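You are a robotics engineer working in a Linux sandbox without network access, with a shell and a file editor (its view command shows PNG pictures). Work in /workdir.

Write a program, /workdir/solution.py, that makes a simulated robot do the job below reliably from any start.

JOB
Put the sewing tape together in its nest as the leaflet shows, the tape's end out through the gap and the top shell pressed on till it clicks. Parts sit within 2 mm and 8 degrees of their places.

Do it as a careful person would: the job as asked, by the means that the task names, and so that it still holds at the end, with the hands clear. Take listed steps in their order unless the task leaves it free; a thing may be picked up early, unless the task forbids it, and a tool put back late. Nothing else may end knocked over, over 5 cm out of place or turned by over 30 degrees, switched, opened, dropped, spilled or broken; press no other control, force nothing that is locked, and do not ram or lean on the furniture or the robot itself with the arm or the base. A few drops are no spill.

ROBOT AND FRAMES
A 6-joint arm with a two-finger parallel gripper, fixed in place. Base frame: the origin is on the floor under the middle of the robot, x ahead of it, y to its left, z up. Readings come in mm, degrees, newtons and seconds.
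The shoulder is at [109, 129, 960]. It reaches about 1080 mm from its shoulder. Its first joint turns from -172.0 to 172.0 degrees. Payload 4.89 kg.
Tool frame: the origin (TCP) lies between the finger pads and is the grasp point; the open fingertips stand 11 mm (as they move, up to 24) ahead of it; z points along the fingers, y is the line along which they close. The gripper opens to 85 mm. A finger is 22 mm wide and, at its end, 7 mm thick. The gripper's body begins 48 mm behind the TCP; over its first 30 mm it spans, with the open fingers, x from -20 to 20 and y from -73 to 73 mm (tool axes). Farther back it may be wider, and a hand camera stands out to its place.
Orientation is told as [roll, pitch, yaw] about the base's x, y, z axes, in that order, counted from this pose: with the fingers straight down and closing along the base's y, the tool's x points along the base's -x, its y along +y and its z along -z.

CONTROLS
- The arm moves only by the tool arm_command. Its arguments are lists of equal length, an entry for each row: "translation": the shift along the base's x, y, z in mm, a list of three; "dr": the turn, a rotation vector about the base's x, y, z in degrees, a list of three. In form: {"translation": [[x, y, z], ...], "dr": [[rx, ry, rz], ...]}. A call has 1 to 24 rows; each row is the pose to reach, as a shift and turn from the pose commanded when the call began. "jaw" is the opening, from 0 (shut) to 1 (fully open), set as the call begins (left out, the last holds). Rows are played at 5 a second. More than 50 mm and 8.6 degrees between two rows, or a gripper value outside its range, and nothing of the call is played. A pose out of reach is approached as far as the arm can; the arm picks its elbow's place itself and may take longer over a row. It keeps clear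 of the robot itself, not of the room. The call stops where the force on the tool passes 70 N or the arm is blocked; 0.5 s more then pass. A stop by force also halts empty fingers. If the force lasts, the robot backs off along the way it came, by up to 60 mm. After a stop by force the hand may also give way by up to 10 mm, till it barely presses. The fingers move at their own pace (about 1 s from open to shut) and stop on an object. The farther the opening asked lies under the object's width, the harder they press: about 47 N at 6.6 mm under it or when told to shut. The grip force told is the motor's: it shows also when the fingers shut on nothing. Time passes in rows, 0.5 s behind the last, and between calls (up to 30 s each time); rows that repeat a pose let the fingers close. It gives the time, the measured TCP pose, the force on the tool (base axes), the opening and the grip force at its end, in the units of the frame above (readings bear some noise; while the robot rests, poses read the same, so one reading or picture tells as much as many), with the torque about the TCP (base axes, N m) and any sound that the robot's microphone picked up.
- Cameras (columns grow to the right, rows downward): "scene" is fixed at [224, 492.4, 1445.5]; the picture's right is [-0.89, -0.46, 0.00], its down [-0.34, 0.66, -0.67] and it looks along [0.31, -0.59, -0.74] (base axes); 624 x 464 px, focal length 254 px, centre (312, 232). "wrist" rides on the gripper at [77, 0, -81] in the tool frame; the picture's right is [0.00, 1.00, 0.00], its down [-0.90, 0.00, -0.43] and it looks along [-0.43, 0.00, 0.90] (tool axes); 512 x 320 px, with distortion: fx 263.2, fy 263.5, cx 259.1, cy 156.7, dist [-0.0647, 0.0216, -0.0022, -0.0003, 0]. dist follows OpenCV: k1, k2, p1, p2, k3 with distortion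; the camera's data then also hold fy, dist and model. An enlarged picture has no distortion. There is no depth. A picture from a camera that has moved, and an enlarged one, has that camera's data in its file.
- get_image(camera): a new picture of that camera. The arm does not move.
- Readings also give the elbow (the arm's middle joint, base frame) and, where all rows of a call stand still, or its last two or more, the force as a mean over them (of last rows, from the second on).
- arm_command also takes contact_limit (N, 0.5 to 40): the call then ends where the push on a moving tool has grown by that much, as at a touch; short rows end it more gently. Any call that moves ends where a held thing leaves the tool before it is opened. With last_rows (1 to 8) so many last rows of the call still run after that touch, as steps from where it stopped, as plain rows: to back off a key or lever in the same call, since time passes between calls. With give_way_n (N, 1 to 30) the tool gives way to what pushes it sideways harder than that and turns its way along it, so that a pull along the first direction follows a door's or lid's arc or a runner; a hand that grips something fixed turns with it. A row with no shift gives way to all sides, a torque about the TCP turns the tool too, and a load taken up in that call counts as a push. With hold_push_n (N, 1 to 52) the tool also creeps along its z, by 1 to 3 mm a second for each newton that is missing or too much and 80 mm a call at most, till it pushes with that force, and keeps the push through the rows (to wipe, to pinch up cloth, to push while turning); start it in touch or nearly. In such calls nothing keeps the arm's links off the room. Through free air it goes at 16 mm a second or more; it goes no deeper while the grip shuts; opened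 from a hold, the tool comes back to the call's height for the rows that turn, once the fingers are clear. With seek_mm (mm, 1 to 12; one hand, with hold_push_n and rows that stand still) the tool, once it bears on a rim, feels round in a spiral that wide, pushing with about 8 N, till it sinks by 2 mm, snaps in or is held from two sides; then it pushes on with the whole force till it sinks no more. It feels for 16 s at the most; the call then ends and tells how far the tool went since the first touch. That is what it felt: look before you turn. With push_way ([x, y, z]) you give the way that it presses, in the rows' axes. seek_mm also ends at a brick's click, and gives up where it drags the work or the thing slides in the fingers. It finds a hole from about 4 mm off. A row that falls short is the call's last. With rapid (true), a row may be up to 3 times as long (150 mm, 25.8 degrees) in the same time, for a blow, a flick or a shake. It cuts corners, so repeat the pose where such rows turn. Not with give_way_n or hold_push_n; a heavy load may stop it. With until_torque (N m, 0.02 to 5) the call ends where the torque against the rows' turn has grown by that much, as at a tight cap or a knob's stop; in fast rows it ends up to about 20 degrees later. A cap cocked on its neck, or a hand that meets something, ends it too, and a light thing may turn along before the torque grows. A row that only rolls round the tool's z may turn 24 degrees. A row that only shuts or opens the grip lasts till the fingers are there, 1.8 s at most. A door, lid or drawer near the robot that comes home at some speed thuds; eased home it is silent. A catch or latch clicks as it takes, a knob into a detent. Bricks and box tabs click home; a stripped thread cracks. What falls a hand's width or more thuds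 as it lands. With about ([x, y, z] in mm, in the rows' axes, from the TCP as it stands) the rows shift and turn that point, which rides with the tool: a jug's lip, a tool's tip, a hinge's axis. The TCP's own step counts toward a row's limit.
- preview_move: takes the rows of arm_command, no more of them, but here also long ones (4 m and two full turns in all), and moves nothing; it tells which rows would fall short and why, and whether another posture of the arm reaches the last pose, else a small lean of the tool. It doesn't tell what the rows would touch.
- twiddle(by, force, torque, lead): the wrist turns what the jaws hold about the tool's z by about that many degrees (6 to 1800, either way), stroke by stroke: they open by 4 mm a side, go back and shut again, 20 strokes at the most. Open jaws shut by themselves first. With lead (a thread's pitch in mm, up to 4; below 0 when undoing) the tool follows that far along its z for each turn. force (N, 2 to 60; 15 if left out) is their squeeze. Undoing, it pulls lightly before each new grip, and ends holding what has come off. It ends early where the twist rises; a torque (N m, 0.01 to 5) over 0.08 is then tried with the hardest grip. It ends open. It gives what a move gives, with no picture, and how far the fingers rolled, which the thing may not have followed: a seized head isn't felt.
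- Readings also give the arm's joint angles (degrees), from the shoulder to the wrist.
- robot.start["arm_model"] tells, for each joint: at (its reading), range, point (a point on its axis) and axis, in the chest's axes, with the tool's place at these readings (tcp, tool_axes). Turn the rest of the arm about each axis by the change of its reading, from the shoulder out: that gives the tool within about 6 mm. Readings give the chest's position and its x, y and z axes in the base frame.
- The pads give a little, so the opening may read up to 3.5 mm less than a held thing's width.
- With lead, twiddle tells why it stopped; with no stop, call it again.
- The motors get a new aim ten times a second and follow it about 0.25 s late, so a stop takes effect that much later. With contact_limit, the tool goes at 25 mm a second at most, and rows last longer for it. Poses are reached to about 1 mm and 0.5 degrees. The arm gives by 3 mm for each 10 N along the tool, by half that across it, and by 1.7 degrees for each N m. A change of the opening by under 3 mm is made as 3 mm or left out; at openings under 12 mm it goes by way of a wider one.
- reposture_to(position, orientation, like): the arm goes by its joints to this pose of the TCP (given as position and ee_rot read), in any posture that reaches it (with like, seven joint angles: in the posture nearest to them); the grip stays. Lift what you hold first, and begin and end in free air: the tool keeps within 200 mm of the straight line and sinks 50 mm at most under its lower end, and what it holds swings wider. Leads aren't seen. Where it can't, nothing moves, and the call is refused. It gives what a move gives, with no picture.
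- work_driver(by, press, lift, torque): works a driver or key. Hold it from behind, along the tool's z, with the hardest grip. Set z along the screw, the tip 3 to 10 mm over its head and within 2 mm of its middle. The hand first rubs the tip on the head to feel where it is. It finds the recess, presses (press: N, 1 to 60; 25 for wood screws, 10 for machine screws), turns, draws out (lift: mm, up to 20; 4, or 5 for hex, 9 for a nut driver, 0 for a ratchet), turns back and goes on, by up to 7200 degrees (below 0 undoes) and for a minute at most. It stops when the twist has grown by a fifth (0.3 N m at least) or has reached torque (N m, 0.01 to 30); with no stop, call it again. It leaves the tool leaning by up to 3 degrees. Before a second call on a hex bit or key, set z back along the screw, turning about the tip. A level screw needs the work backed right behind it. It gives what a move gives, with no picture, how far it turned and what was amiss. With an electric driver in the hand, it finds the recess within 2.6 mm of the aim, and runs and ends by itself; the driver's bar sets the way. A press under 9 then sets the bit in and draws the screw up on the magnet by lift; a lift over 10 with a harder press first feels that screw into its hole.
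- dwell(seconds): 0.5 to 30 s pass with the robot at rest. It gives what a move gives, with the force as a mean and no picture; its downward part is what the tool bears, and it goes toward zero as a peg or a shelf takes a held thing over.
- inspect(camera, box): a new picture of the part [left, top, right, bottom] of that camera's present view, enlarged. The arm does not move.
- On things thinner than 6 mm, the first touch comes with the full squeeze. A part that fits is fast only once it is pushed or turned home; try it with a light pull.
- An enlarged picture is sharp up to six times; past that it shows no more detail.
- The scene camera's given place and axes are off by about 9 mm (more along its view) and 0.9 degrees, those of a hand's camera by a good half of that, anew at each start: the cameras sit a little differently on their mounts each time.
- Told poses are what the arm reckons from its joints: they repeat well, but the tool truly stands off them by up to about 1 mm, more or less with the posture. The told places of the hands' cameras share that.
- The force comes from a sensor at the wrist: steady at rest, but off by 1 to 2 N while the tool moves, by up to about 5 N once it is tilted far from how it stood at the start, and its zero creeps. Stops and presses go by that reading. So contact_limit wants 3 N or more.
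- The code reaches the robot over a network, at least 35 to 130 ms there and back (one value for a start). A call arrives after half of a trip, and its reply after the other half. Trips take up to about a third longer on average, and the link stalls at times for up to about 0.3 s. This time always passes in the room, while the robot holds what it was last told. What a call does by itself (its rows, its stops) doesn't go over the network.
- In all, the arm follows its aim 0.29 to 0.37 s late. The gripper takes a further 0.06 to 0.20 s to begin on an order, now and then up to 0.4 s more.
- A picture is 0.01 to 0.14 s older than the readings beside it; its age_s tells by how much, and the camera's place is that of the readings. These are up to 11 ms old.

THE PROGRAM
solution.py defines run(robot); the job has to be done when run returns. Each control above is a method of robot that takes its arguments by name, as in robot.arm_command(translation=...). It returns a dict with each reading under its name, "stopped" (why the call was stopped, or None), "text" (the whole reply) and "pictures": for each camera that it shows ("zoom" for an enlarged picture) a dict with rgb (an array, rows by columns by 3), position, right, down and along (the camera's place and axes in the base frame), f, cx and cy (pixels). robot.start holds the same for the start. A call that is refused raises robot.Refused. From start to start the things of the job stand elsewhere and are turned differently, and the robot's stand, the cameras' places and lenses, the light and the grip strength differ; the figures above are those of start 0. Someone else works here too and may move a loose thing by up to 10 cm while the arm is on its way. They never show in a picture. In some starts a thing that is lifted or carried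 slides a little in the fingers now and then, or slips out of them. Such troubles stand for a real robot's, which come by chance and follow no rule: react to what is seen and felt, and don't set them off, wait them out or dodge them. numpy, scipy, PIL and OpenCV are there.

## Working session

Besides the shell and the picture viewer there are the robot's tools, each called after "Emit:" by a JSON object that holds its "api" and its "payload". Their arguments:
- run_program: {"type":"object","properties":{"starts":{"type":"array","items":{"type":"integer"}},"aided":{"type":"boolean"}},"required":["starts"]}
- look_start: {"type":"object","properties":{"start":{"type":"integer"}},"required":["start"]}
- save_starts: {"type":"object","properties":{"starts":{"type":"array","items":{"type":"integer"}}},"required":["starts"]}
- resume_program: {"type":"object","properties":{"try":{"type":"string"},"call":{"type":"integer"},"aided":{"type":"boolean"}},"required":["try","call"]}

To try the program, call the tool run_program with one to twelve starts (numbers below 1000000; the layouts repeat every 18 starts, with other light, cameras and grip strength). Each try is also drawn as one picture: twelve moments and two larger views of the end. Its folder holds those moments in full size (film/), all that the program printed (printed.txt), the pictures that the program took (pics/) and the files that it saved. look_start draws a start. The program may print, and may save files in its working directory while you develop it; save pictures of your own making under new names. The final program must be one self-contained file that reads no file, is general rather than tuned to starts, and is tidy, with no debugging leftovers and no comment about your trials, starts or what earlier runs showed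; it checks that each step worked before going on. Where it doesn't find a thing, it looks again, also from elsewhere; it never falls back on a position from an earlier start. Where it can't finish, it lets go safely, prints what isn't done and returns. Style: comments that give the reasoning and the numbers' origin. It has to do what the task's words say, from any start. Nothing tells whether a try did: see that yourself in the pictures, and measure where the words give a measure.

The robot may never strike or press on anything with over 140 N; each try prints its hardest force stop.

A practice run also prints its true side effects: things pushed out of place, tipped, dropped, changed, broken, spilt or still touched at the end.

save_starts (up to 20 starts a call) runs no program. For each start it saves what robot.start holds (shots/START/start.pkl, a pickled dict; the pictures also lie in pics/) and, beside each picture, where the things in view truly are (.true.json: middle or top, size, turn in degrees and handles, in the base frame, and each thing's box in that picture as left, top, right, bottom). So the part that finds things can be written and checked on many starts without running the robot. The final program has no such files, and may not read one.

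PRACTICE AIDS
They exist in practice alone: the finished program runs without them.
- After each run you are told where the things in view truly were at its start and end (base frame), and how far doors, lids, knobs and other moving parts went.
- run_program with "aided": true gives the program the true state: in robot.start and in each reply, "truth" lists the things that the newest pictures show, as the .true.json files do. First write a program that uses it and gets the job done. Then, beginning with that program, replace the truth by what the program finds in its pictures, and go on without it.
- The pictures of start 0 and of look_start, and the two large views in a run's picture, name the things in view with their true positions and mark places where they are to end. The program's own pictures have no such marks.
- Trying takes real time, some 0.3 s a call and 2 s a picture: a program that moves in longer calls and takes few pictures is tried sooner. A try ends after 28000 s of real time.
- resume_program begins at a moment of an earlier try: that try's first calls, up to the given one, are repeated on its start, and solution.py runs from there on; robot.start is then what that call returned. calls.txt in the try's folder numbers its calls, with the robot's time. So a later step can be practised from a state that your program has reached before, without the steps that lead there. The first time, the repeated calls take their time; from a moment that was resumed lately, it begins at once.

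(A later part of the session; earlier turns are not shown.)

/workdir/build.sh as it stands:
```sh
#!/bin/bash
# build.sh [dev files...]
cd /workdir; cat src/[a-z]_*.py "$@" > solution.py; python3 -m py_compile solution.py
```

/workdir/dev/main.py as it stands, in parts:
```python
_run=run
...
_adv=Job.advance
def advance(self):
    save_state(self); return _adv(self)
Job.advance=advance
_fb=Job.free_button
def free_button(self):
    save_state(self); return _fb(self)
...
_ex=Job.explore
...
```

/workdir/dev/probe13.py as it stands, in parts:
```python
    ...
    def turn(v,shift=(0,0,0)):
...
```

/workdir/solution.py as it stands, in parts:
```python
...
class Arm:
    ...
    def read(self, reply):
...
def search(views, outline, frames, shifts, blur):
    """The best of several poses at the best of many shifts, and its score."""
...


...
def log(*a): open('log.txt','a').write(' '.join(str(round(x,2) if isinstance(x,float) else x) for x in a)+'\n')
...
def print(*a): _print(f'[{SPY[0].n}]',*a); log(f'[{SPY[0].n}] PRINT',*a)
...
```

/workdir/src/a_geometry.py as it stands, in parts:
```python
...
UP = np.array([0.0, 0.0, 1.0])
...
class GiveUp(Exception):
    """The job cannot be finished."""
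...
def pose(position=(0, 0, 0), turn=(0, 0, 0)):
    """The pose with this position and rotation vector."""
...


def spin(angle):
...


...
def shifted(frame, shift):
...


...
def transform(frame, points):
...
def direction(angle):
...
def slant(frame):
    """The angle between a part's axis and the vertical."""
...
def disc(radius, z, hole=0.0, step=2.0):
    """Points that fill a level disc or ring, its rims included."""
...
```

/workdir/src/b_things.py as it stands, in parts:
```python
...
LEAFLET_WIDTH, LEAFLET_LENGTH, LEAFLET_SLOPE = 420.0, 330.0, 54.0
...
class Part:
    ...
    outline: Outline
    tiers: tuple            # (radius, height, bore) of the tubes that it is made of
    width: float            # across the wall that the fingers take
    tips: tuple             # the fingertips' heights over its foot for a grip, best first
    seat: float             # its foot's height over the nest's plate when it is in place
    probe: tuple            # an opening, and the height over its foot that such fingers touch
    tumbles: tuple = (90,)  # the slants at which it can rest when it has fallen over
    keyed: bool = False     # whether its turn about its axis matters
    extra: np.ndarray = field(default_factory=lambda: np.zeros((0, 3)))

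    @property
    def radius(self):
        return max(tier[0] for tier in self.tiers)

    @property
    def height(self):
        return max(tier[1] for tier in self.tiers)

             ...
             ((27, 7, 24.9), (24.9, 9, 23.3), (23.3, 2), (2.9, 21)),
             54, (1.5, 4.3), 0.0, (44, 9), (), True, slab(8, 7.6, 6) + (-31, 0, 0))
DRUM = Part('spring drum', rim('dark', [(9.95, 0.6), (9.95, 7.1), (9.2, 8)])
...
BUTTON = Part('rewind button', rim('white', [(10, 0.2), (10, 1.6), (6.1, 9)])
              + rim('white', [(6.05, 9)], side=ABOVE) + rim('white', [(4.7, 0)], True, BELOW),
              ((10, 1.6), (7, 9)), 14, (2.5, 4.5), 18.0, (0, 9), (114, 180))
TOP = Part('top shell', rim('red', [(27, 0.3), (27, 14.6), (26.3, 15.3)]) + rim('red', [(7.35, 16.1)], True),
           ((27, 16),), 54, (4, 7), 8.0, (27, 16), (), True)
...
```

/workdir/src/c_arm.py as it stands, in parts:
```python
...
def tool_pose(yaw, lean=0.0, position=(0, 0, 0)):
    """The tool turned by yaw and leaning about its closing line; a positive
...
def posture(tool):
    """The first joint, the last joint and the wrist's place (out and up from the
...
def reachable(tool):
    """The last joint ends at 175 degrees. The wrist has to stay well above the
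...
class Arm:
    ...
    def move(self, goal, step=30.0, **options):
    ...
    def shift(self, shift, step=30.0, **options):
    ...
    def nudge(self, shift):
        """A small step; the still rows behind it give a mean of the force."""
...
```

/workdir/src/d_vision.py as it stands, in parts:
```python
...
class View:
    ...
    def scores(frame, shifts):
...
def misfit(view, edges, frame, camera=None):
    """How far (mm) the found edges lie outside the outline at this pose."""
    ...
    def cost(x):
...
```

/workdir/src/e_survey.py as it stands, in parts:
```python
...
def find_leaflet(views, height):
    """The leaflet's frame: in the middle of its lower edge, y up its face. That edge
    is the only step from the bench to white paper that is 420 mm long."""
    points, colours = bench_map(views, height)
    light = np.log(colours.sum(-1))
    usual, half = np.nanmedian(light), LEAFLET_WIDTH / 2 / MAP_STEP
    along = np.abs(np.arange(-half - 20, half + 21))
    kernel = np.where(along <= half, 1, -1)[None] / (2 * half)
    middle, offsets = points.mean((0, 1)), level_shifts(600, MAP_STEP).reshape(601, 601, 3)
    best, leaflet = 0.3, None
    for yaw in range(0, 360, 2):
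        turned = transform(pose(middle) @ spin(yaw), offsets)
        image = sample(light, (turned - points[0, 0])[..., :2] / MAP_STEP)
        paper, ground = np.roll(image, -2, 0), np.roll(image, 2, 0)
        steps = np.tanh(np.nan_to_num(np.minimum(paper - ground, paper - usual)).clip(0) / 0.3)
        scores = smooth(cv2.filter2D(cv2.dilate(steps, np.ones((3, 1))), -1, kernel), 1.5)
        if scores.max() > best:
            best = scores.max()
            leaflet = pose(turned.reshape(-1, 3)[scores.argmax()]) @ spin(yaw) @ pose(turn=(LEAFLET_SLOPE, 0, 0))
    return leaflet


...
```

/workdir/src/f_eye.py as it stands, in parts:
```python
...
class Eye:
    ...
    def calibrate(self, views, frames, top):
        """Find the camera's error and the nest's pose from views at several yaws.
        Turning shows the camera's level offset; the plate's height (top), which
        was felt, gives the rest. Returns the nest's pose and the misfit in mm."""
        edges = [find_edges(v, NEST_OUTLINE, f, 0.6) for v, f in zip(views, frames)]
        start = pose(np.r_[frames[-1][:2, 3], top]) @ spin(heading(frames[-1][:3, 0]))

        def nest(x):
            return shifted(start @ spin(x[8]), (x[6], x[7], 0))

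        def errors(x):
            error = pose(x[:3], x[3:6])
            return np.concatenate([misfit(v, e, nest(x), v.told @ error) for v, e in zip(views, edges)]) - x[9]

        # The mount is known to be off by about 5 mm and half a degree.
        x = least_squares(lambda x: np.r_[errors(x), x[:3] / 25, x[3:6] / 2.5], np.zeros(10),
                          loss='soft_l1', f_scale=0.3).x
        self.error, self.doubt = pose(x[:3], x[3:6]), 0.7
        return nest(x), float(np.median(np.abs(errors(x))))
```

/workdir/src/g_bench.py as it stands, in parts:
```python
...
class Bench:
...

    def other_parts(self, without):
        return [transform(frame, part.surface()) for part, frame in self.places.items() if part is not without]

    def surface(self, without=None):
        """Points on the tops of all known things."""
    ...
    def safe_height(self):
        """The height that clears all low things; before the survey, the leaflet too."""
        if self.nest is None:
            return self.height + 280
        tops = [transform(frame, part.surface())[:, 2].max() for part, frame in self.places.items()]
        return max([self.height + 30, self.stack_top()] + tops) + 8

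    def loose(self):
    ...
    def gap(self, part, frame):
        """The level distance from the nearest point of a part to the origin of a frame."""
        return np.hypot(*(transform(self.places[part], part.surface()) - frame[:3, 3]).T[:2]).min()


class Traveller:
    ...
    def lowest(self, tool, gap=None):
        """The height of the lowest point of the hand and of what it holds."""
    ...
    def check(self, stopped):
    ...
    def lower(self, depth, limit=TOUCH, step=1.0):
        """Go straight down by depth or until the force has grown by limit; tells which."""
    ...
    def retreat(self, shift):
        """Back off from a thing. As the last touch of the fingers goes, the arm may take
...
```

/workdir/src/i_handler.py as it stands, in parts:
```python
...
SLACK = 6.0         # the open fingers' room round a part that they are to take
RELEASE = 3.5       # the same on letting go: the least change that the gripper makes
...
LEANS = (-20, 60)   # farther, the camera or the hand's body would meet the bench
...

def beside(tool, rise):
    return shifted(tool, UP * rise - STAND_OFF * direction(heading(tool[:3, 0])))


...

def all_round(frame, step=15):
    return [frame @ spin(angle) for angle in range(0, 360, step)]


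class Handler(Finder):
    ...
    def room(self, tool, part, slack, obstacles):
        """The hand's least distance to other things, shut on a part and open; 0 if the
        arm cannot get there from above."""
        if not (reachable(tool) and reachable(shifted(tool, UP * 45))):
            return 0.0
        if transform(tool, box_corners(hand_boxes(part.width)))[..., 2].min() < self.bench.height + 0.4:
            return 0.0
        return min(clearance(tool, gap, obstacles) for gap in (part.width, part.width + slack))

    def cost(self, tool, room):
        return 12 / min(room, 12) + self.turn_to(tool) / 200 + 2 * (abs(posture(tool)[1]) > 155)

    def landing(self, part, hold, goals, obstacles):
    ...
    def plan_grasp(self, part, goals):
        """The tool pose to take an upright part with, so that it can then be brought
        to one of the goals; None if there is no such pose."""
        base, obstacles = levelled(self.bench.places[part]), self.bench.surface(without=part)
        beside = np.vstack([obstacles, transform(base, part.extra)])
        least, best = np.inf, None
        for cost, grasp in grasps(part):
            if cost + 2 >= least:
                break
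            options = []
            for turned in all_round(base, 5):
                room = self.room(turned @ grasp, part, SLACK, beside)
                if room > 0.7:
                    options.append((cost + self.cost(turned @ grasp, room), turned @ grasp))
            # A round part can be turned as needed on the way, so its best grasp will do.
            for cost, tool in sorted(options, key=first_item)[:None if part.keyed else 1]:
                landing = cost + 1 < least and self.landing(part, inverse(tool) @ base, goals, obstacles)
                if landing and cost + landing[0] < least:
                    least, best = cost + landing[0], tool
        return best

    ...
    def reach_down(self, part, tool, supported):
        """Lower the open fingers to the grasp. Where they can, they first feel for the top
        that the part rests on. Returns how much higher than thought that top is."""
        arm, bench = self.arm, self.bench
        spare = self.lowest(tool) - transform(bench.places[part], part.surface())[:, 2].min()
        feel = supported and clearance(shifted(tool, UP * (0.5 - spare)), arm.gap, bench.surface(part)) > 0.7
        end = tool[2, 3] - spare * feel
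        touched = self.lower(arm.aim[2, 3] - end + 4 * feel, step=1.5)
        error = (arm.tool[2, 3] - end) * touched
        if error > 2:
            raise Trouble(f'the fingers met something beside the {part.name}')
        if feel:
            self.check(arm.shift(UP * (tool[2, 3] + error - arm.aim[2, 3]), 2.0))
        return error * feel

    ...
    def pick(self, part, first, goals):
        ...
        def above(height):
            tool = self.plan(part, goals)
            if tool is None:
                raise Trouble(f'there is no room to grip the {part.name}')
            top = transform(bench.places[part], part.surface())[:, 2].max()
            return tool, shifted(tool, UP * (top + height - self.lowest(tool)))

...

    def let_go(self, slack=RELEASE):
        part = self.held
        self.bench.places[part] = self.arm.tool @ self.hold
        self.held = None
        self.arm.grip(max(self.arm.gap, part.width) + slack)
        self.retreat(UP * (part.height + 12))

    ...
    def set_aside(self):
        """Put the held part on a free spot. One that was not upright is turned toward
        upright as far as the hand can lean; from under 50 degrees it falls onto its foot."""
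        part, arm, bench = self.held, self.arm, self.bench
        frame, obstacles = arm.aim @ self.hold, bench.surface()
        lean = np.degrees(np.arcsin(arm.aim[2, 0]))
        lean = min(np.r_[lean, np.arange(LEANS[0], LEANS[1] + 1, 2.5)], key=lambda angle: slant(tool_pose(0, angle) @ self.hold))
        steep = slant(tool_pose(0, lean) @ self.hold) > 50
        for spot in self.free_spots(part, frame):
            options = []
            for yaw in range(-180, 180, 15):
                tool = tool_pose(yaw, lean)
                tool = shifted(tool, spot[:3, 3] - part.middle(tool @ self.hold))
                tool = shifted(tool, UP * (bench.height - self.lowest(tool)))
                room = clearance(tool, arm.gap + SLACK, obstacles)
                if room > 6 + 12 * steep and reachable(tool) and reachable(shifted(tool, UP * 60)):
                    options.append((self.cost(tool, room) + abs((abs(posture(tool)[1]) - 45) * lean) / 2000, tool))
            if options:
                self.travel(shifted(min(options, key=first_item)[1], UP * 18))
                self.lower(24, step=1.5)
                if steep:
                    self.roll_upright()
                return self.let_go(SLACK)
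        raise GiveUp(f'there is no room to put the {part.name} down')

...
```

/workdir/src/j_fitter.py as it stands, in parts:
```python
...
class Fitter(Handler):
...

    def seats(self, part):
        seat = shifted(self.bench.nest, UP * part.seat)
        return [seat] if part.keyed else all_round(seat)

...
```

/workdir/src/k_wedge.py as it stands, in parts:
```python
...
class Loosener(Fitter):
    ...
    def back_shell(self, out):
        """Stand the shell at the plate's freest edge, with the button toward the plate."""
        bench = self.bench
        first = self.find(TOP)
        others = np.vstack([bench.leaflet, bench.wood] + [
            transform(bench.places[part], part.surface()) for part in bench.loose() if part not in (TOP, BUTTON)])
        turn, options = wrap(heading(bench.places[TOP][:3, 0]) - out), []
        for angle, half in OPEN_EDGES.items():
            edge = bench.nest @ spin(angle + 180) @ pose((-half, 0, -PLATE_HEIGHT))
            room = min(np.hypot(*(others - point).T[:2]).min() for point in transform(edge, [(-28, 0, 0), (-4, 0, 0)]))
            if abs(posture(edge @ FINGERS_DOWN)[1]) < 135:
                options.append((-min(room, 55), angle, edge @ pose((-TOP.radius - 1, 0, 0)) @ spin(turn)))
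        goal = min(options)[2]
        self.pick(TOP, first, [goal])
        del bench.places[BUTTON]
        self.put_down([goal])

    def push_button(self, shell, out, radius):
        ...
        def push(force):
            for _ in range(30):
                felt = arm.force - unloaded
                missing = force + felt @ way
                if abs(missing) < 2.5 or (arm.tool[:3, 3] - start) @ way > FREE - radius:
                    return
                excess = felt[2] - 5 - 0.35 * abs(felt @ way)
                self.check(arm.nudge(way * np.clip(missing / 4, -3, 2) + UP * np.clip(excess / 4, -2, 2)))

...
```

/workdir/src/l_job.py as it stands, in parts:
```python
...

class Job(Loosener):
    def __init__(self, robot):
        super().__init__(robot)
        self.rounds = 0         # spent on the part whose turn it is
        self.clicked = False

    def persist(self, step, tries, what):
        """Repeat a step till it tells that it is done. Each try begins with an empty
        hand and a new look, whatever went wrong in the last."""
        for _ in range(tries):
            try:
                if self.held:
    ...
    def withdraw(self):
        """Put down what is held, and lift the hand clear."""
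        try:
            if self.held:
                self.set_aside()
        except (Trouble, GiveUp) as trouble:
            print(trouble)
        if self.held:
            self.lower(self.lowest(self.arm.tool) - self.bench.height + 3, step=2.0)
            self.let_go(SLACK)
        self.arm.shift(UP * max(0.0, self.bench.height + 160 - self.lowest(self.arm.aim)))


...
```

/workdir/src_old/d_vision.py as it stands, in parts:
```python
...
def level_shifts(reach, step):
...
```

```bash
cd /workdir && cp -r src src_backup_052 && ./build.sh && awk 'length>110 {print FILENAME": "FNR": "length": "$0}' src/*.py; python3 -m pyflakes solution.py; python3 -m pycodestyle --max-line-length=115 solution.py | head; 
for d in runs/044_* runs/052_*; do python3 - "$d" <<'E'
import sys,re
L=open(sys.argv[1]+'/log.txt').read().split('\n')
out=[];on=False
for l in L:
    if '> pick' in l: on='lower shell' in l
    if on and "'jaw': 0.588" in l:
        m=re.search(r'-> \[(.*?)\] \[(.*?)\]',l); out.append((m.group(1).split(',')[2],m.group(2),re.search(r'gap=\S+',l).group(0))); on=False
print(sys.argv[1],out)
E
done
```

```text
src/b_things.py: 104: 112:         return np.vstack([disc(*tier) for tier in self.tiers] + [disc(self.radius, 0, self.radius), self.extra])
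src/d_vision.py: 238: 115:     shifts = np.vstack([level_shifts(step, step / 2) + ray * rise for rise in np.arange(-depth, depth + 0.1, 0.8)])
src/e_survey.py: 41: 113:             leaflet = pose(turned.reshape(-1, 3)[scores.argmax()]) @ spin(yaw) @ pose(turn=(LEAFLET_SLOPE, 0, 0))
src/f_eye.py: 69: 111:             return np.concatenate([misfit(v, e, nest(x), v.told @ error) for v, e in zip(views, edges)]) - x[9]
src/g_bench.py: 28: 111:         return [transform(frame, part.surface()) for part, frame in self.places.items() if part is not without]
src/i_handler.py: 107: 112:                 if rise < 0.65 * inset and room > 0.7 and reachable(tool) and reachable(shifted(tool, UP * 45)):
src/i_handler.py: 108: 112:                     options.append((self.cost(tool, room) + max(slant(frame) - turn, 30) + abs(lean) / 4, tool))
src/i_handler.py: 202: 115:             self.check(arm.nudge(1.3 * way * (step > 0) + UP * np.clip((arm.force[2] - unloaded - 10) / 4, -2, 2)))
src/i_handler.py: 210: 129:         lean = min(np.r_[lean, np.arange(LEANS[0], LEANS[1] + 1, 2.5)], key=lambda angle: slant(tool_pose(0, angle) @ self.hold))
src/i_handler.py: 220: 115:                     options.append((self.cost(tool, room) + abs((abs(posture(tool)[1]) - 45) * lean) / 2000, tool))
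src/j_fitter.py: 7: 115: RETRIES = np.vstack([np.zeros(3), 0.9 * direction(np.arange(0, 360, 60)), 1.6 * direction(np.arange(30, 360, 60))])
src/k_wedge.py: 45: 114:             transform(bench.places[part], part.surface()) for part in bench.loose() if part not in (TOP, BUTTON)])
src/k_wedge.py: 49: 119:             room = min(np.hypot(*(others - point).T[:2]).min() for point in transform(edge, [(-28, 0, 0), (-4, 0, 0)]))
runs/044_start10 [(' 751.9', '0.0, 0.2, 50.4', 'gap=53.9'), (' 751.9', '-0.1, 0.0, -82.5', 'gap=53.9'), (' 751.1', '0.2, -0.1, 92.5', 'gap=53.9')]
runs/044_start12 [(' 752.0', '-0.3, -0.1, -90.5', 'gap=54.1')]
runs/044_start3 [(' 751.6', '0.1, 0.1, -50.7', 'gap=54.0')]
runs/044_start5 [(' 751.4', '0.1, 0.2, 77.6', 'gap=54.0')]
runs/044_start8 [(' 751.3', '0.0, -0.1, -22.9', 'gap=53.9')]
runs/044_start9 [(' 752.0', '0.1, -0.1, -49.1', 'gap=54.0')]
runs/052_start1 [(' 752.0', '-0.1, -0.1, -14.4', 'gap=54.1'), (' 752.0', '0.0, 0.0, 85.5', 'gap=54.1'), (' 758.0', '-0.1, 0.1, -91.4', 'gap=53.5'), (' 752.1', '-0.1, 0.3, -63.4', 'gap=54.1')]
runs/052_start13 [(' 751.7', '0.2, 0.1, 131.8', 'gap=54.0')]
runs/052_start14 [(' 752.8', '-0.4, 0.0, 21.0', 'gap=54.0')]
runs/052_start15 [(' 751.7', '0.0, -0.1, 36.5', 'gap=54.0')]
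runs/052_start16 [(' 752.1', '0.0, -0.1, -51.1', 'gap=54.0')]
runs/052_start17 [(' 758.5', '0.6, -0.1, -61.7', 'gap=50.4'), (' 754.1', '0.0, 0.1, -56.0', 'gap=53.6')]
runs/052_start20 [(' 751.0', '0.1, 0.0, 90.5', 'gap=54.0')]
runs/052_start7 [(' 751.5', '-0.2, 0.2, 37.9', 'gap=54.0')]
python3.13: No module named pyflakes
python3.13: No module named pycodestyle
```

```bash
cd /workdir && grep -n -B28 -A6 "758.5\]" runs/052_start17/log.txt | cut -c1-230 | head -70; echo ------; grep -n -B22 -A6 "jaw': 0.588.*758.0\]" runs/052_start1/log.txt | cut -c1-230 | head -60
```

```text
86-      142 t=184.3 rows=11  -> [863.9, 194.3, 795.8] [0.0, 11.4, 144.0] F=[-0.3, -0.4, 0.5] gap=84.8 g=0.0  
87-[144] #34 rec1 brake ring [918.64 157.33 749.45] yaw -0.0 slant 0.1 match 0.94 ('| true', [918.0, 157.0, 751.0], [749.0, 753.0], -15.0, 0)
88-[144] #35 rec1 brake ring [920.37 156.77 736.38] yaw 0.0 slant 0.0 match 0.24 ('| true', [918.0, 157.0, 751.0], [749.0, 753.0], -15.0, 0)
89-[144] > find button spring
90-      145 t=195.0 rows=10  -> [638.3, 289.0, 797.8] [-0.1, 11.5, 144.0] F=[-0.1, 0.5, 1.0] gap=84.8 g=0.0  
91-[147] #36 rec1 button spring [692.26 255.38 731.62] yaw -0.0 slant 0.1 match 1.00 ('| true', [692.0, 256.0, 733.0], [730.0, 737.0], 8.0, 0)
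92-[147] #37 rec1 button spring [692.24 255.35 734.54] yaw 180.0 slant 0.1 match 1.00 ('| true', [692.0, 256.0, 733.0], [730.0, 737.0], 8.0, 0)
93-[147] > find rewind button
94-      148 t=200.5 rows=10  -> [867.1, 283.8, 798.7] [0.0, 11.4, 144.0] F=[0.0, -0.1, 0.3] gap=84.8 g=0.0  
95-[150] #38 rec1 rewind button [921.54 250.38 729.41] yaw 0.0 slant 0.1 match 0.95 ('| true', [921.0, 251.0, 735.0], [730.0, 739.0], 108.0, 0)
96-[150] #39 rec1 rewind button [921.48 250.3  734.01] yaw -0.0 slant 0.0 match 0.89 ('| true', [921.0, 251.0, 735.0], [730.0, 739.0], 108.0, 0)
97-   state 150
98-[150] > find lower shell
99-      151 t=205.3 rows=14  -> [593.6, 49.6, 799.4] [-0.1, 11.4, 144.0] F=[0.3, 0.3, 0.8] gap=84.8 g=0.0  
100-[153] #40 rec1 lower shell [646.05  14.14 729.33] yaw 0.0 slant 0.0 match 0.93 ('| true', [646.0, 11.0, 740.0], [730.0, 751.0], -172.0, 0)
101-[153] #41 rec1 lower shell [646.05  14.12 729.02] yaw 98.1 slant 0.0 match 0.92 ('| true', [646.0, 11.0, 740.0], [730.0, 751.0], -172.0, 0)
102-[153] > pick lower shell
103-      154 t=209.3 rows=5 {'jaw': 0.706} -> [593.7, 49.7, 799.3] [0.0, 11.4, 144.0] F=[-0.1, 0.4, 0.7] gap=60.1 g=0.1  
104-      155 t=215.3 rows=24  -> [644.1, 15.6, 791.3] [0.1, 0.4, -39.0] F=[0.0, 0.4, -0.5] gap=60.1 g=0.0  
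105-      156 t=216.6 rows=3  -> [646.3, 14.1, 791.6] [0.1, 0.1, -46.8] F=[-0.2, 0.1, 0.3] gap=60.1 g=0.1  
106-[156] > confirm lower shell
107-[158] #42 confirm lower shell [646.09  14.19 728.9 ] yaw 98.1 slant 0.0 match 0.76 ('| true', [646.0, 11.0, 740.0], [730.0, 751.0], -172.0, 0)
108-[158] #43 confirm lower shell [646.02  14.53 729.33] yaw 98.1 slant 0.5 match 0.88 ('| true', [646.0, 11.0, 740.0], [730.0, 751.0], -172.0, 0)
109-      159 t=220.0 rows=5  -> [646.2, 14.3, 772.7] [0.1, 0.2, -61.7] F=[0.0, -0.6, 0.0] gap=60.1 g=0.0  
110-[159] > reach_down lower shell
111-      160 t=224.5 rows=20 {'contact_limit': 3.5} -> [646.2, 14.3, 748.6] [0.1, 0.1, -61.7] F=[0.1, 0.2, 0.6] gap=60.1 g=0.1 stopped in row 19: the force on the tool changed b 
112-      161 t=226.0 rows=4  -> [646.1, 14.1, 754.5] [0.1, 0.1, -61.7] F=[-0.1, 0.1, -0.2] gap=60.1 g=0.0  
113-[161] < reach_down 0.37
114:      162 t=228.6 rows=4 {'jaw': 0.588} -> [647.7, 14.3, 758.5] [0.6, -0.1, -61.7] F=[-1.2, 0.2, 3.0] gap=50.4 g=0.6 stopped in row 4: the held thing left the tool; th 
115-      163 t=230.4 rows=4 {'jaw': 0.706} -> [647.4, 14.4, 758.0] [0.6, -0.1, -61.7] F=[0.1, -0.2, 0.4] gap=60.3 g=0.3  
116-[163] ! pick: the fingers did not close on the lower shell
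117-[163] PRINT the fingers did not close on the lower shell; trying again
118-   state 163
119-[163] > find lower shell
120-      164 t=232.3 rows=6  -> [677.2, -40.9, 798.2] [-0.1, 11.7, -61.7] F=[-0.6, 0.0, -0.2] gap=60.3 g=0.0  
------
201-[177] #35 rec1 lower shell [712.09 228.03 739.95] yaw 73.3 slant 17.4 match 0.88 ('| true', [713.0, 235.0, 749.0], [728.0, 769.0], -19.0, 16)
202-[177] > move_aside lower shell
203-[177] > find lower shell
204-      178 t=279.2 rows=5  -> [711.2, 287.1, 807.3] [-0.1, 11.2, 89.9] F=[-0.4, -0.9, 0.1] gap=85.1 g=0.2  
205-[180] #36 rec1 lower shell [712.44 227.65 740.61] yaw -0.0 slant 0.0 match 0.39 ('| true', [713.0, 235.0, 749.0], [728.0, 769.0], -19.0, 16)
206-[180] #37 rec1 lower shell [712.48 228.97 739.12] yaw -110.4 slant 0.0 match 0.58 ('| true', [713.0, 235.0, 749.0], [728.0, 769.0], -19.0, 16)
207-[180] #38 rec48 lower shell [712.46 228.04 740.03] yaw 90.0 slant 15.0 match 0.90 ('| true', [713.0, 235.0, 749.0], [728.0, 769.0], -19.0, 16)
208-      181 t=282.1 rows=4 {'jaw': 1.0} -> [711.3, 287.0, 807.3] [-0.1, 11.2, 89.9] F=[-0.4, -1.2, 0.4] gap=85.1 g=0.1  
209-      182 t=283.9 rows=5  -> [712.4, 228.1, 798.3] [0.1, 0.1, 90.0] F=[0.0, 0.1, 0.4] gap=85.1 g=0.1  
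210-[184] #39 rec1 lower shell [712.6  228.42 735.81] yaw -110.4 slant 1.0 match 0.10 ('| true', [713.0, 235.0, 749.0], [728.0, 769.0], -19.0, 16)
211-[184] #40 rec1 lower shell [712.33 228.05 739.53] yaw 89.9 slant 17.3 match 0.90 ('| true', [713.0, 235.0, 749.0], [728.0, 769.0], -19.0, 16)
212-[184] > pick lower shell
213-      185 t=287.7 rows=5 {'jaw': 0.706} -> [712.2, 228.3, 798.1] [0.1, 0.1, 90.0] F=[0.0, 0.2, -0.2] gap=60.1 g=0.0  
214-      186 t=293.3 rows=24  -> [711.7, 234.9, 801.0] [0.1, 0.1, -88.6] F=[-0.1, -0.5, 0.1] gap=60.1 g=0.1  
215-      187 t=294.4 rows=2  -> [711.7, 234.9, 801.1] [0.1, 0.1, -88.5] F=[0.4, -0.4, -0.4] gap=60.1 g=0.0  
216-[187] > confirm lower shell
217-[189] #41 confirm lower shell [712.39 228.04 739.52] yaw -110.0 slant 14.9 match 0.76 ('| true', [713.0, 235.0, 749.0], [728.0, 769.0], -19.0, 16)
218-[189] #42 confirm lower shell [712.33 228.28 739.86] yaw -110.0 slant 15.0 match 0.85 ('| true', [713.0, 235.0, 749.0], [728.0, 769.0], -19.0, 16)
219-      190 t=296.9 rows=2  -> [712.5, 235.0, 783.1] [0.0, 0.1, -91.4] F=[0.3, -0.1, 0.1] gap=60.1 g=0.1  
220-[190] > reach_down lower shell
221-      191 t=301.1 rows=17 {'contact_limit': 3.5} -> [712.4, 235.0, 757.9] [-0.1, 0.1, -91.4] F=[0.1, -0.3, 0.2] gap=60.1 g=0.0  
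222-[191] < reach_down -0.0
223:      192 t=303.0 rows=4 {'jaw': 0.588} -> [712.4, 235.0, 758.0] [-0.1, 0.1, -91.4] F=[0.5, 0.3, 0.5] gap=53.5 g=19.2  
224-      193 t=305.0 rows=6 {'contact_limit': 15} -> [712.4, 235.0, 773.6] [-0.1, 0.1, -91.4] F=[-0.3, 0.0, -0.7] gap=53.5 g=19.8  
225-[193] > set_aside
226-      194 t=308.2 rows=12  -> [814.7, 276.9, 770.7] [0.0, 14.8, -45.1] F=[0.5, 0.5, 0.1] gap=53.5 g=19.6  
227-      195 t=311.9 rows=17 {'contact_limit': 3.5} -> [814.8, 276.8, 752.8] [0.0, 14.8, -45.2] F=[0.7, 0.5, 0.9] gap=53.5 g=18.9 stopped in row 15: the force on the tool changed b 
228-      196 t=313.6 rows=4 {'jaw': 0.706} -> [814.8, 276.8, 752.8] [-0.1, 14.8, -45.2] F=[0.8, 0.3, 0.4] gap=60.1 g=0.0  
229-      197 t=316.4 rows=10  -> [814.9, 277.0, 785.9] [-0.1, 14.7, -45.2] F=[0.9, 0.3, -0.7] gap=60.1 g=0.1  
```

```bash
cd /workdir && python3 - <<'E'
def sub(f, a, b):
    p='src/'+f; s=open(p).read(); assert s.count(a)==1,(f,a,s.count(a)); open(p,'w').write(s.replace(a,b))

sub('b_things.py','54, (1.5, 4.3), 0.0','54, (1.5, 3), 0.0')
sub('b_things.py','''        return np.vstack([disc(*tier) for tier in self.tiers] + [disc(self.radius, 0, self.radius), self.extra])
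''','''        """Points on its tops and round its foot."""
        foot = disc(self.radius, 0, self.radius)
        return np.vstack([disc(*tier) for tier in self.tiers] + [foot, self.extra])
''')
sub('b_things.py','''    extra: np.ndarray = field(default_factory=lambda: np.zeros((0, 3)))
''','''    extra: np.ndarray = field(default_factory=lambda: np.zeros((0, 3)))     # an eyelet or a tape's end
''')
sub('d_vision.py','''    shifts = np.vstack([level_shifts(step, step / 2) + ray * rise for rise in np.arange(-depth, depth + 0.1, 0.8)])
''','''    rises = np.arange(-depth, depth + 0.1, 0.8)
    shifts = np.vstack([level_shifts(step, step / 2) + ray * rise for rise in rises])
''')
sub('e_survey.py','''            best = scores.max()
            leaflet = pose(turned.reshape(-1, 3)[scores.argmax()]) @ spin(yaw) @ pose(turn=(LEAFLET_SLOPE, 0, 0))
''','''            best, foot = scores.max(), turned.reshape(-1, 3)[scores.argmax()]
            leaflet = pose(foot) @ spin(yaw) @ pose(turn=(LEAFLET_SLOPE, 0, 0))
''')
sub('f_eye.py','''            return np.concatenate([misfit(v, e, nest(x), v.told @ error) for v, e in zip(views, edges)]) - x[9]
''','''            misses = [misfit(v, e, nest(x), v.told @ error) for v, e in zip(views, edges)]
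            return np.concatenate(misses) - x[9]
''')
sub('f_eye.py','''        # The mount is known to be off by about 5 mm and half a degree.
''','''        # The unknowns: the camera's shift and turn, the nest's level shift and turn, and the
        # blur's margin. The mount is known to be off by about 5 mm and half a degree.
''')
sub('g_bench.py','''    def other_parts(self, without):
        return [transform(frame, part.surface()) for part, frame in self.places.items() if part is not without]
''','''    def points(self, part):
        return transform(self.places[part], part.surface())

    def other_parts(self, without=None):
        return [self.points(part) for part in self.places if part is not without]
''')
sub('g_bench.py','''        tops = [transform(frame, part.surface())[:, 2].max() for part, frame in self.places.items()]
''','''        tops = [points[:, 2].max() for points in self.other_parts()]
''')
sub('g_bench.py','''np.hypot(*(transform(self.places[part], part.surface()) - frame[:3, 3]).T[:2]).min()''','''np.hypot(*(self.points(part) - frame[:3, 3]).T[:2]).min()''')
sub('i_handler.py','''        beside = np.vstack([obstacles, transform(base, part.extra)])
''','''        around = np.vstack([obstacles, transform(base, part.extra)])
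''')
sub('i_handler.py','''part, SLACK, beside)''','''part, SLACK, around)''')
sub('i_handler.py','''def beside(tool, rise):
''','''def beside(tool, rise):
    """The pose above and behind this one from which the goal is looked at."""
''')
sub('i_handler.py','''def all_round(frame, step=15):
''','''def approachable(tool, rise=45.0):
    """Whether the arm reaches a pose, and the way down to it."""
    return reachable(tool) and reachable(shifted(tool, UP * rise))


def all_round(frame, step=15):
''')
sub('i_handler.py','''        if not (reachable(tool) and reachable(shifted(tool, UP * 45))):
''','''        if not approachable(tool):
''')
sub('i_handler.py','''    def cost(self, tool, room):
''','''    def cost(self, tool, room):
        """Ranks tool poses: room counts most, then a last joint off its stop and a short turn."""
''')
sub('i_handler.py','''                if rise < 0.65 * inset and room > 0.7 and reachable(tool) and reachable(shifted(tool, UP * 45)):
                    options.append((self.cost(tool, room) + max(slant(frame) - turn, 30) + abs(lean) / 4, tool))
''','''                left_over = max(slant(frame) - turn, 30)
                if rise < 0.65 * inset and room > 0.7 and approachable(tool):
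                    options.append((self.cost(tool, room) + left_over + abs(lean) / 4, tool))
''')
sub('i_handler.py','''self.lowest(tool) - transform(bench.places[part], part.surface())[:, 2].min()''','''self.lowest(tool) - bench.points(part)[:, 2].min()''')
sub('i_handler.py','''            top = transform(bench.places[part], part.surface())[:, 2].max()
''','''            top = bench.points(part)[:, 2].max()
''')
sub('i_handler.py','''    def let_go(self, slack=RELEASE):
''','''    def let_go(self, slack=RELEASE):
        """Open the fingers a little, note where the part is left and rise over it."""
''')
sub('i_handler.py','''            self.check(arm.nudge(1.3 * way * (step > 0) + UP * np.clip((arm.force[2] - unloaded - 10) / 4, -2, 2)))
''','''            self.check(arm.nudge(1.3 * way * (step > 0) + UP * give(arm.force[2] - unloaded - 10)))
''')
sub('i_handler.py','''def approachable(''','''def give(excess):
    """The step (mm) that sheds this much force (N): a little under the arm's 3 mm per 10 N."""
    return np.clip(excess / 4, -2, 2)


def approachable(''')
sub('k_wedge.py','''UP * np.clip(excess / 4, -2, 2)''','''UP * give(excess)''')
sub('i_handler.py','''        lean = np.degrees(np.arcsin(arm.aim[2, 0]))
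        lean = min(np.r_[lean, np.arange(LEANS[0], LEANS[1] + 1, 2.5)], key=lambda angle: slant(tool_pose(0, angle) @ self.hold))
''','''        leans = np.r_[np.degrees(np.arcsin(arm.aim[2, 0])), np.arange(LEANS[0], LEANS[1] + 1, 2.5)]
        lean = min(leans, key=lambda angle: slant(tool_pose(0, angle) @ self.hold))
''')
sub('i_handler.py','''                if room > 6 + 12 * steep and reachable(tool) and reachable(shifted(tool, UP * 60)):
                    options.append((self.cost(tool, room) + abs((abs(posture(tool)[1]) - 45) * lean) / 2000, tool))
''','''                # A leaning hand is easiest on the arm with the last joint near 45 degrees.
                strain = abs((abs(posture(tool)[1]) - 45) * lean) / 2000
                if room > 6 + 12 * steep and approachable(tool, 60):
                    options.append((self.cost(tool, room) + strain, tool))
''')
sub('j_fitter.py','''RETRIES = np.vstack([np.zeros(3), 0.9 * direction(np.arange(0, 360, 60)), 1.6 * direction(np.arange(30, 360, 60))])
''','''RETRIES = np.vstack([np.zeros(3), 0.9 * direction(np.arange(0, 360, 60)),
                     1.6 * direction(np.arange(30, 360, 60))])
''')
sub('j_fitter.py','''    def seats(self, part):
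''','''    def seats(self, part):
        """The poses that are right for a part in the nest."""
''')
sub('k_wedge.py','''        others = np.vstack([bench.leaflet, bench.wood] + [
            transform(bench.places[part], part.surface()) for part in bench.loose() if part not in (TOP, BUTTON)])
''','''        others = np.vstack([bench.leaflet, bench.wood]
                           + [bench.points(part) for part in bench.loose() if part not in (TOP, BUTTON)])
''')
sub('k_wedge.py','''            room = min(np.hypot(*(others - point).T[:2]).min() for point in transform(edge, [(-28, 0, 0), (-4, 0, 0)]))
''','''            middle_and_rim = transform(edge, [(-28, 0, 0), (-4, 0, 0)])
            room = min(np.hypot(*(others - point).T[:2]).min() for point in middle_and_rim)
''')
sub('l_job.py','''class Job(Loosener):
''','''class Job(Loosener):
    """Works through the leaflet's steps."""

''')
sub('l_job.py','''        """Put down what is held, and lift the hand clear."""
        try:
            if self.held:
                self.set_aside()
        except (Trouble, GiveUp) as trouble:
            print(trouble)
        if self.held:
            self.lower(self.lowest(self.arm.tool) - self.bench.height + 3, step=2.0)
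            self.let_go(SLACK)
        self.arm.shift(UP * max(0.0, self.bench.height + 160 - self.lowest(self.arm.aim)))
''','''        """Put down what is held, on a free spot or else right here, and lift the hand clear."""
        def put_down_here():
            self.lower(self.lowest(self.arm.tool) - self.bench.height + 3, step=2.0)
            self.let_go(SLACK)

        for put_down in (self.set_aside, put_down_here):
            try:
                if self.held:
                    put_down()
            except (Trouble, GiveUp, self.arm.robot.Refused) as reason:
                print(reason)
        self.retreat(UP * 10)
        self.arm.shift(UP * max(0.0, self.bench.height + 160 - self.lowest(self.arm.aim)))
''')
E
grep -n "retreat\|Refused" src/*.py; sed -n 1,200p runs/052_start15/log.txt >/dev/null; tail -12 runs/052_start15/log.txt | cut -c1-200; tail -30 runs/052_start15/printed.txt
```

```text
src/g_bench.py:112:    def retreat(self, shift):
src/i_handler.py:184:        self.retreat(UP * (part.height + 12))
src/j_fitter.py:119:        self.retreat(UP * (start[2, 3] + 8 - arm.aim[2, 3]))
src/k_wedge.py:87:            self.retreat(UP * 25 - way * 2)
src/k_wedge.py:111:        self.retreat(UP * 15)
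src/l_job.py:104:            except (Trouble, GiveUp, self.arm.robot.Refused) as reason:
src/l_job.py:106:        self.retreat(UP * 10)
src/l_job.py:115:    except (GiveUp, Trouble, robot.Refused) as reason:
      309 t=552.9 rows=5  -> [708.4, 228.5, 813.9] [0.3, 11.4, -35.9] F=[-0.4, -0.7, -0.2] gap=27.2 g=0.0  
[311] #93 rec1 top shell [661.04 270.16 746.92] yaw 0.0 slant 0.4 match 0.73 ('| true', [661.0, 270.0, 757.0], [749.0, 765.0], 0.0, 0)
[311] #94 rec1 top shell [661.06 270.14 747.33] yaw -91.3 slant 0.4 match 0.68 ('| true', [661.0, 270.0, 757.0], [749.0, 765.0], 0.0, 0)
[311] > feel_seated top shell
[311] > feel_height
      312 t=556.1 rows=5  -> [659.9, 269.5, 810.7] [-0.1, 0.1, -35.9] F=[0.3, -0.9, -0.1] gap=27.2 g=0.0  
      313 t=559.5 rows=22 {'contact_limit': 3.5} -> [660.4, 269.4, 788.6] [-0.1, 0.1, -35.9] F=[-0.2, -0.7, 0.6] gap=27.2 g=0.1 stopped in row 14: the force on the tool changed b 
[313] < feel_height 764.76
[313] < feel_seated -0.77
[313] PRINT The sewing tape is put together and its top shell has clicked.
      314 t=561.5 rows=6  -> [660.0, 269.3, 913.0] [-0.1, 0.1, -35.9] F=[0.0, -0.4, -1.0] gap=27.2 g=0.1  
[314] PRINT cpu 47
[313] The sewing tape is put together and its top shell has clicked.
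[314] cpu 47
```

```bash
cd /workdir && python3 - <<'E'
def sub(f, a, b):
    p='src/'+f; s=open(p).read(); assert s.count(a)==1,(f,a,s.count(a)); open(p,'w').write(s.replace(a,b))
sub('l_job.py','''        self.retreat(UP * 10)
        self.arm.shift(UP * max(0.0, self.bench.height + 160 - self.lowest(self.arm.aim)))
''','''        clear = shifted(self.arm.aim, UP * max(0.0, self.bench.height + 160 - self.lowest(self.arm.aim)))
        if self.arm.move(clear):    # it may stop once, as the last touch of the fingers goes
            self.arm.move(clear)
''')
sub('l_job.py',"its top shell has clicked.","its top shell is pressed home.")
E
python3 dev/sum.py 044 052 | grep -E "^0|shell:" | grep -E "^0|click|CLICK" | cut -c1-260
```

```text
044_start10 SURVEY cf0.82 dz0.24 
  435  shell: hold0.54 st0.93 st0.85 in proud0.09 click proud-1.11 [463 The sewing tape is put together and its top shell has clicke]
044_start12 SURVEY cf0.76 dz0.29 
  278  shell: hold0.76 st0.92 st0.88 in proud0.02 click proud-1.18 [307 The sewing tape is put together and its top shell has clicke]
044_start3 SURVEY cf0.76 dz0.44 
  304  shell: hold0.88 st0.89 st0.79 in proud0.39 click proud-0.81 [334 The sewing tape is put together and its top shell has clicke]
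044_start5 SURVEY cf0.82 dz0.47 
  333  shell: hold0.82 st0.94 st0.85 in proud0.04 click proud-0.92 [362 The sewing tape is put together and its top shell has clicke]
044_start8 SURVEY cf0.89 dz-0.1 
  288  shell: hold0.82 st0.90 st0.76 in proud0.09 click proud-1.11 [315 The sewing tape is put together and its top shell has clicke]
044_start9 SURVEY <88 back_shell> cf0.83 dz0.24 <109 push_button> <145 rock_button> <162 rock_button> <179 rock_button> <196 rock_button> cf0.61 dz0.0 <231 set_aside> cf0.81 dz0.24 
  414  shell: hold0.84 st0.86 st0.74 in proud0.18 click proud-0.82 [440 The sewing tape is put together and its top shell has clicke]
052_start1 SURVEY cf0.89 dz0.47 
  407  shell: hold0.95 hold0.95 st0.90 st0.78 in proud0.27 click proud-0.83 [438 The sewing tape is put together and its top shell has clicke]
052_start13 SURVEY <88 back_shell> cf0.83 dz0.12 <109 push_button> <146 push_button> <184 rock_button> <201 rock_button> <218 rock_button> cf0.63 dz-0.0 <257 set_aside> SURVEY cf0.82 dz0.57 
  464  shell: hold0.74 hold0.73 st0.85 st0.71 in proud0.09 click proud-1.11 [497 The sewing tape is put together and its top shell has clicke]
052_start14 SURVEY cf0.81 dz0.47 
  264  shell: hold0.83 hold0.84 st0.94 st0.75 in proud0.14 click proud-1.06 [293 The sewing tape is put together and its top shell has clicke]
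052_start15 SURVEY cf0.81 dz0.39 
  284  shell: hold0.98 hold0.98 st0.90 st0.74 in proud0.23 click proud-0.77 [313 The sewing tape is put together and its top shell has clicke]
052_start16 SURVEY cf0.82 dz0.31 
  281  shell: hold0.76 hold0.76 st0.89 st0.83 in proud0.33 click proud-0.97 [314 The sewing tape is put together and its top shell has clicke]
052_start17 SURVEY SURVEY cf0.88 dz0.37 [163 the fingers did not close on the lower shell] cf0.82 dz0.41 
  342  shell: hold0.81 hold0.80 st0.90 st0.72 in proud0.29 click proud-0.71 [371 The sewing tape is put together and its top shell has clicke]
052_start20 SURVEY cf0.79 dz0.19 
  286  shell: hold0.98 hold0.97 st0.89 st0.76 in proud0.23 click proud-0.97 [320 The sewing tape is put together and its top shell has clicke]
052_start7 SURVEY <88 back_shell> cf0.88 dz0.34 cf0.81 dz0.54 
  294  shell: hold0.86 hold0.87 st0.92 st0.80 in proud0.25 click proud-0.95 [325 The sewing tape is put together and its top shell has clicke]
```

```bash
cd /workdir && cat > dev/t_giveup.py <<'E'


def _insert(self, part):
    raise GiveUp('test of the way out')
Job.insert = _insert
E
./build.sh dev/hook.py dev/main.py dev/t_giveup.py && awk 'length>110 {print FILENAME": "FNR": "length": "$0}' src/*.py; echo ok
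```

```text
ok
```

Emit:
{"api": "run_program", "payload": {"starts": [4], "aided": true}}

```text
start 4: the program ran to its end; ended at 174 s after 103 calls; force stops 0; side effects: none; picture: runs/053_start4/film.png
truly, at the start (base frame, mm): lower tape shell middle [862.0, 87.0, 740.0], turned 132.0 degrees; spring drum middle [635.0, 157.0, 734.0], turned 165.0 degrees; tape spool middle [622.0, 271.0, 737.0], turned 116.0 degrees; rewind button middle [735.0, 49.0, 735.0], turned 177.0 degrees; top tape shell middle [726.0, 315.0, 738.0], turned -68.0 degrees
truly, at the end (base frame, mm): lower tape shell middle [858.0, 92.0, 740.0], turned 135.0 degrees; spring drum middle [635.0, 157.0, 734.0], turned 165.0 degrees; tape spool middle [622.0, 271.0, 737.0], turned 116.0 degrees; brake ring middle [1067.0, 232.0, 751.0], turned 21.0 degrees; rewind button middle [735.0, 49.0, 735.0], turned 177.0 degrees; top tape shell middle [726.0, 315.0, 738.0], turned -68.0 degrees; small parts board middle [1054.0, 197.0, 741.0], turned 21.0 degrees; sewing tape leaflet middle [841.0, 502.0, 863.0], turned -10.0 degrees
[98] Stopped: test of the way out. Not fitted: lower shell, spring drum, spool, brake ring, button spring, rewind button, top shell.
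[103] cpu 32
```

```bash
cd /workdir && ./build.sh && grep -n -i -E "truth|pickle|open\(|debug|trial|start [0-9]" solution.py; wc -l solution.py; md5sum solution.py; cp solution.py final_v1.py
```

```text
1896 solution.py
82f54a1ba502c0c8d9ab36617a96c916  solution.py
```

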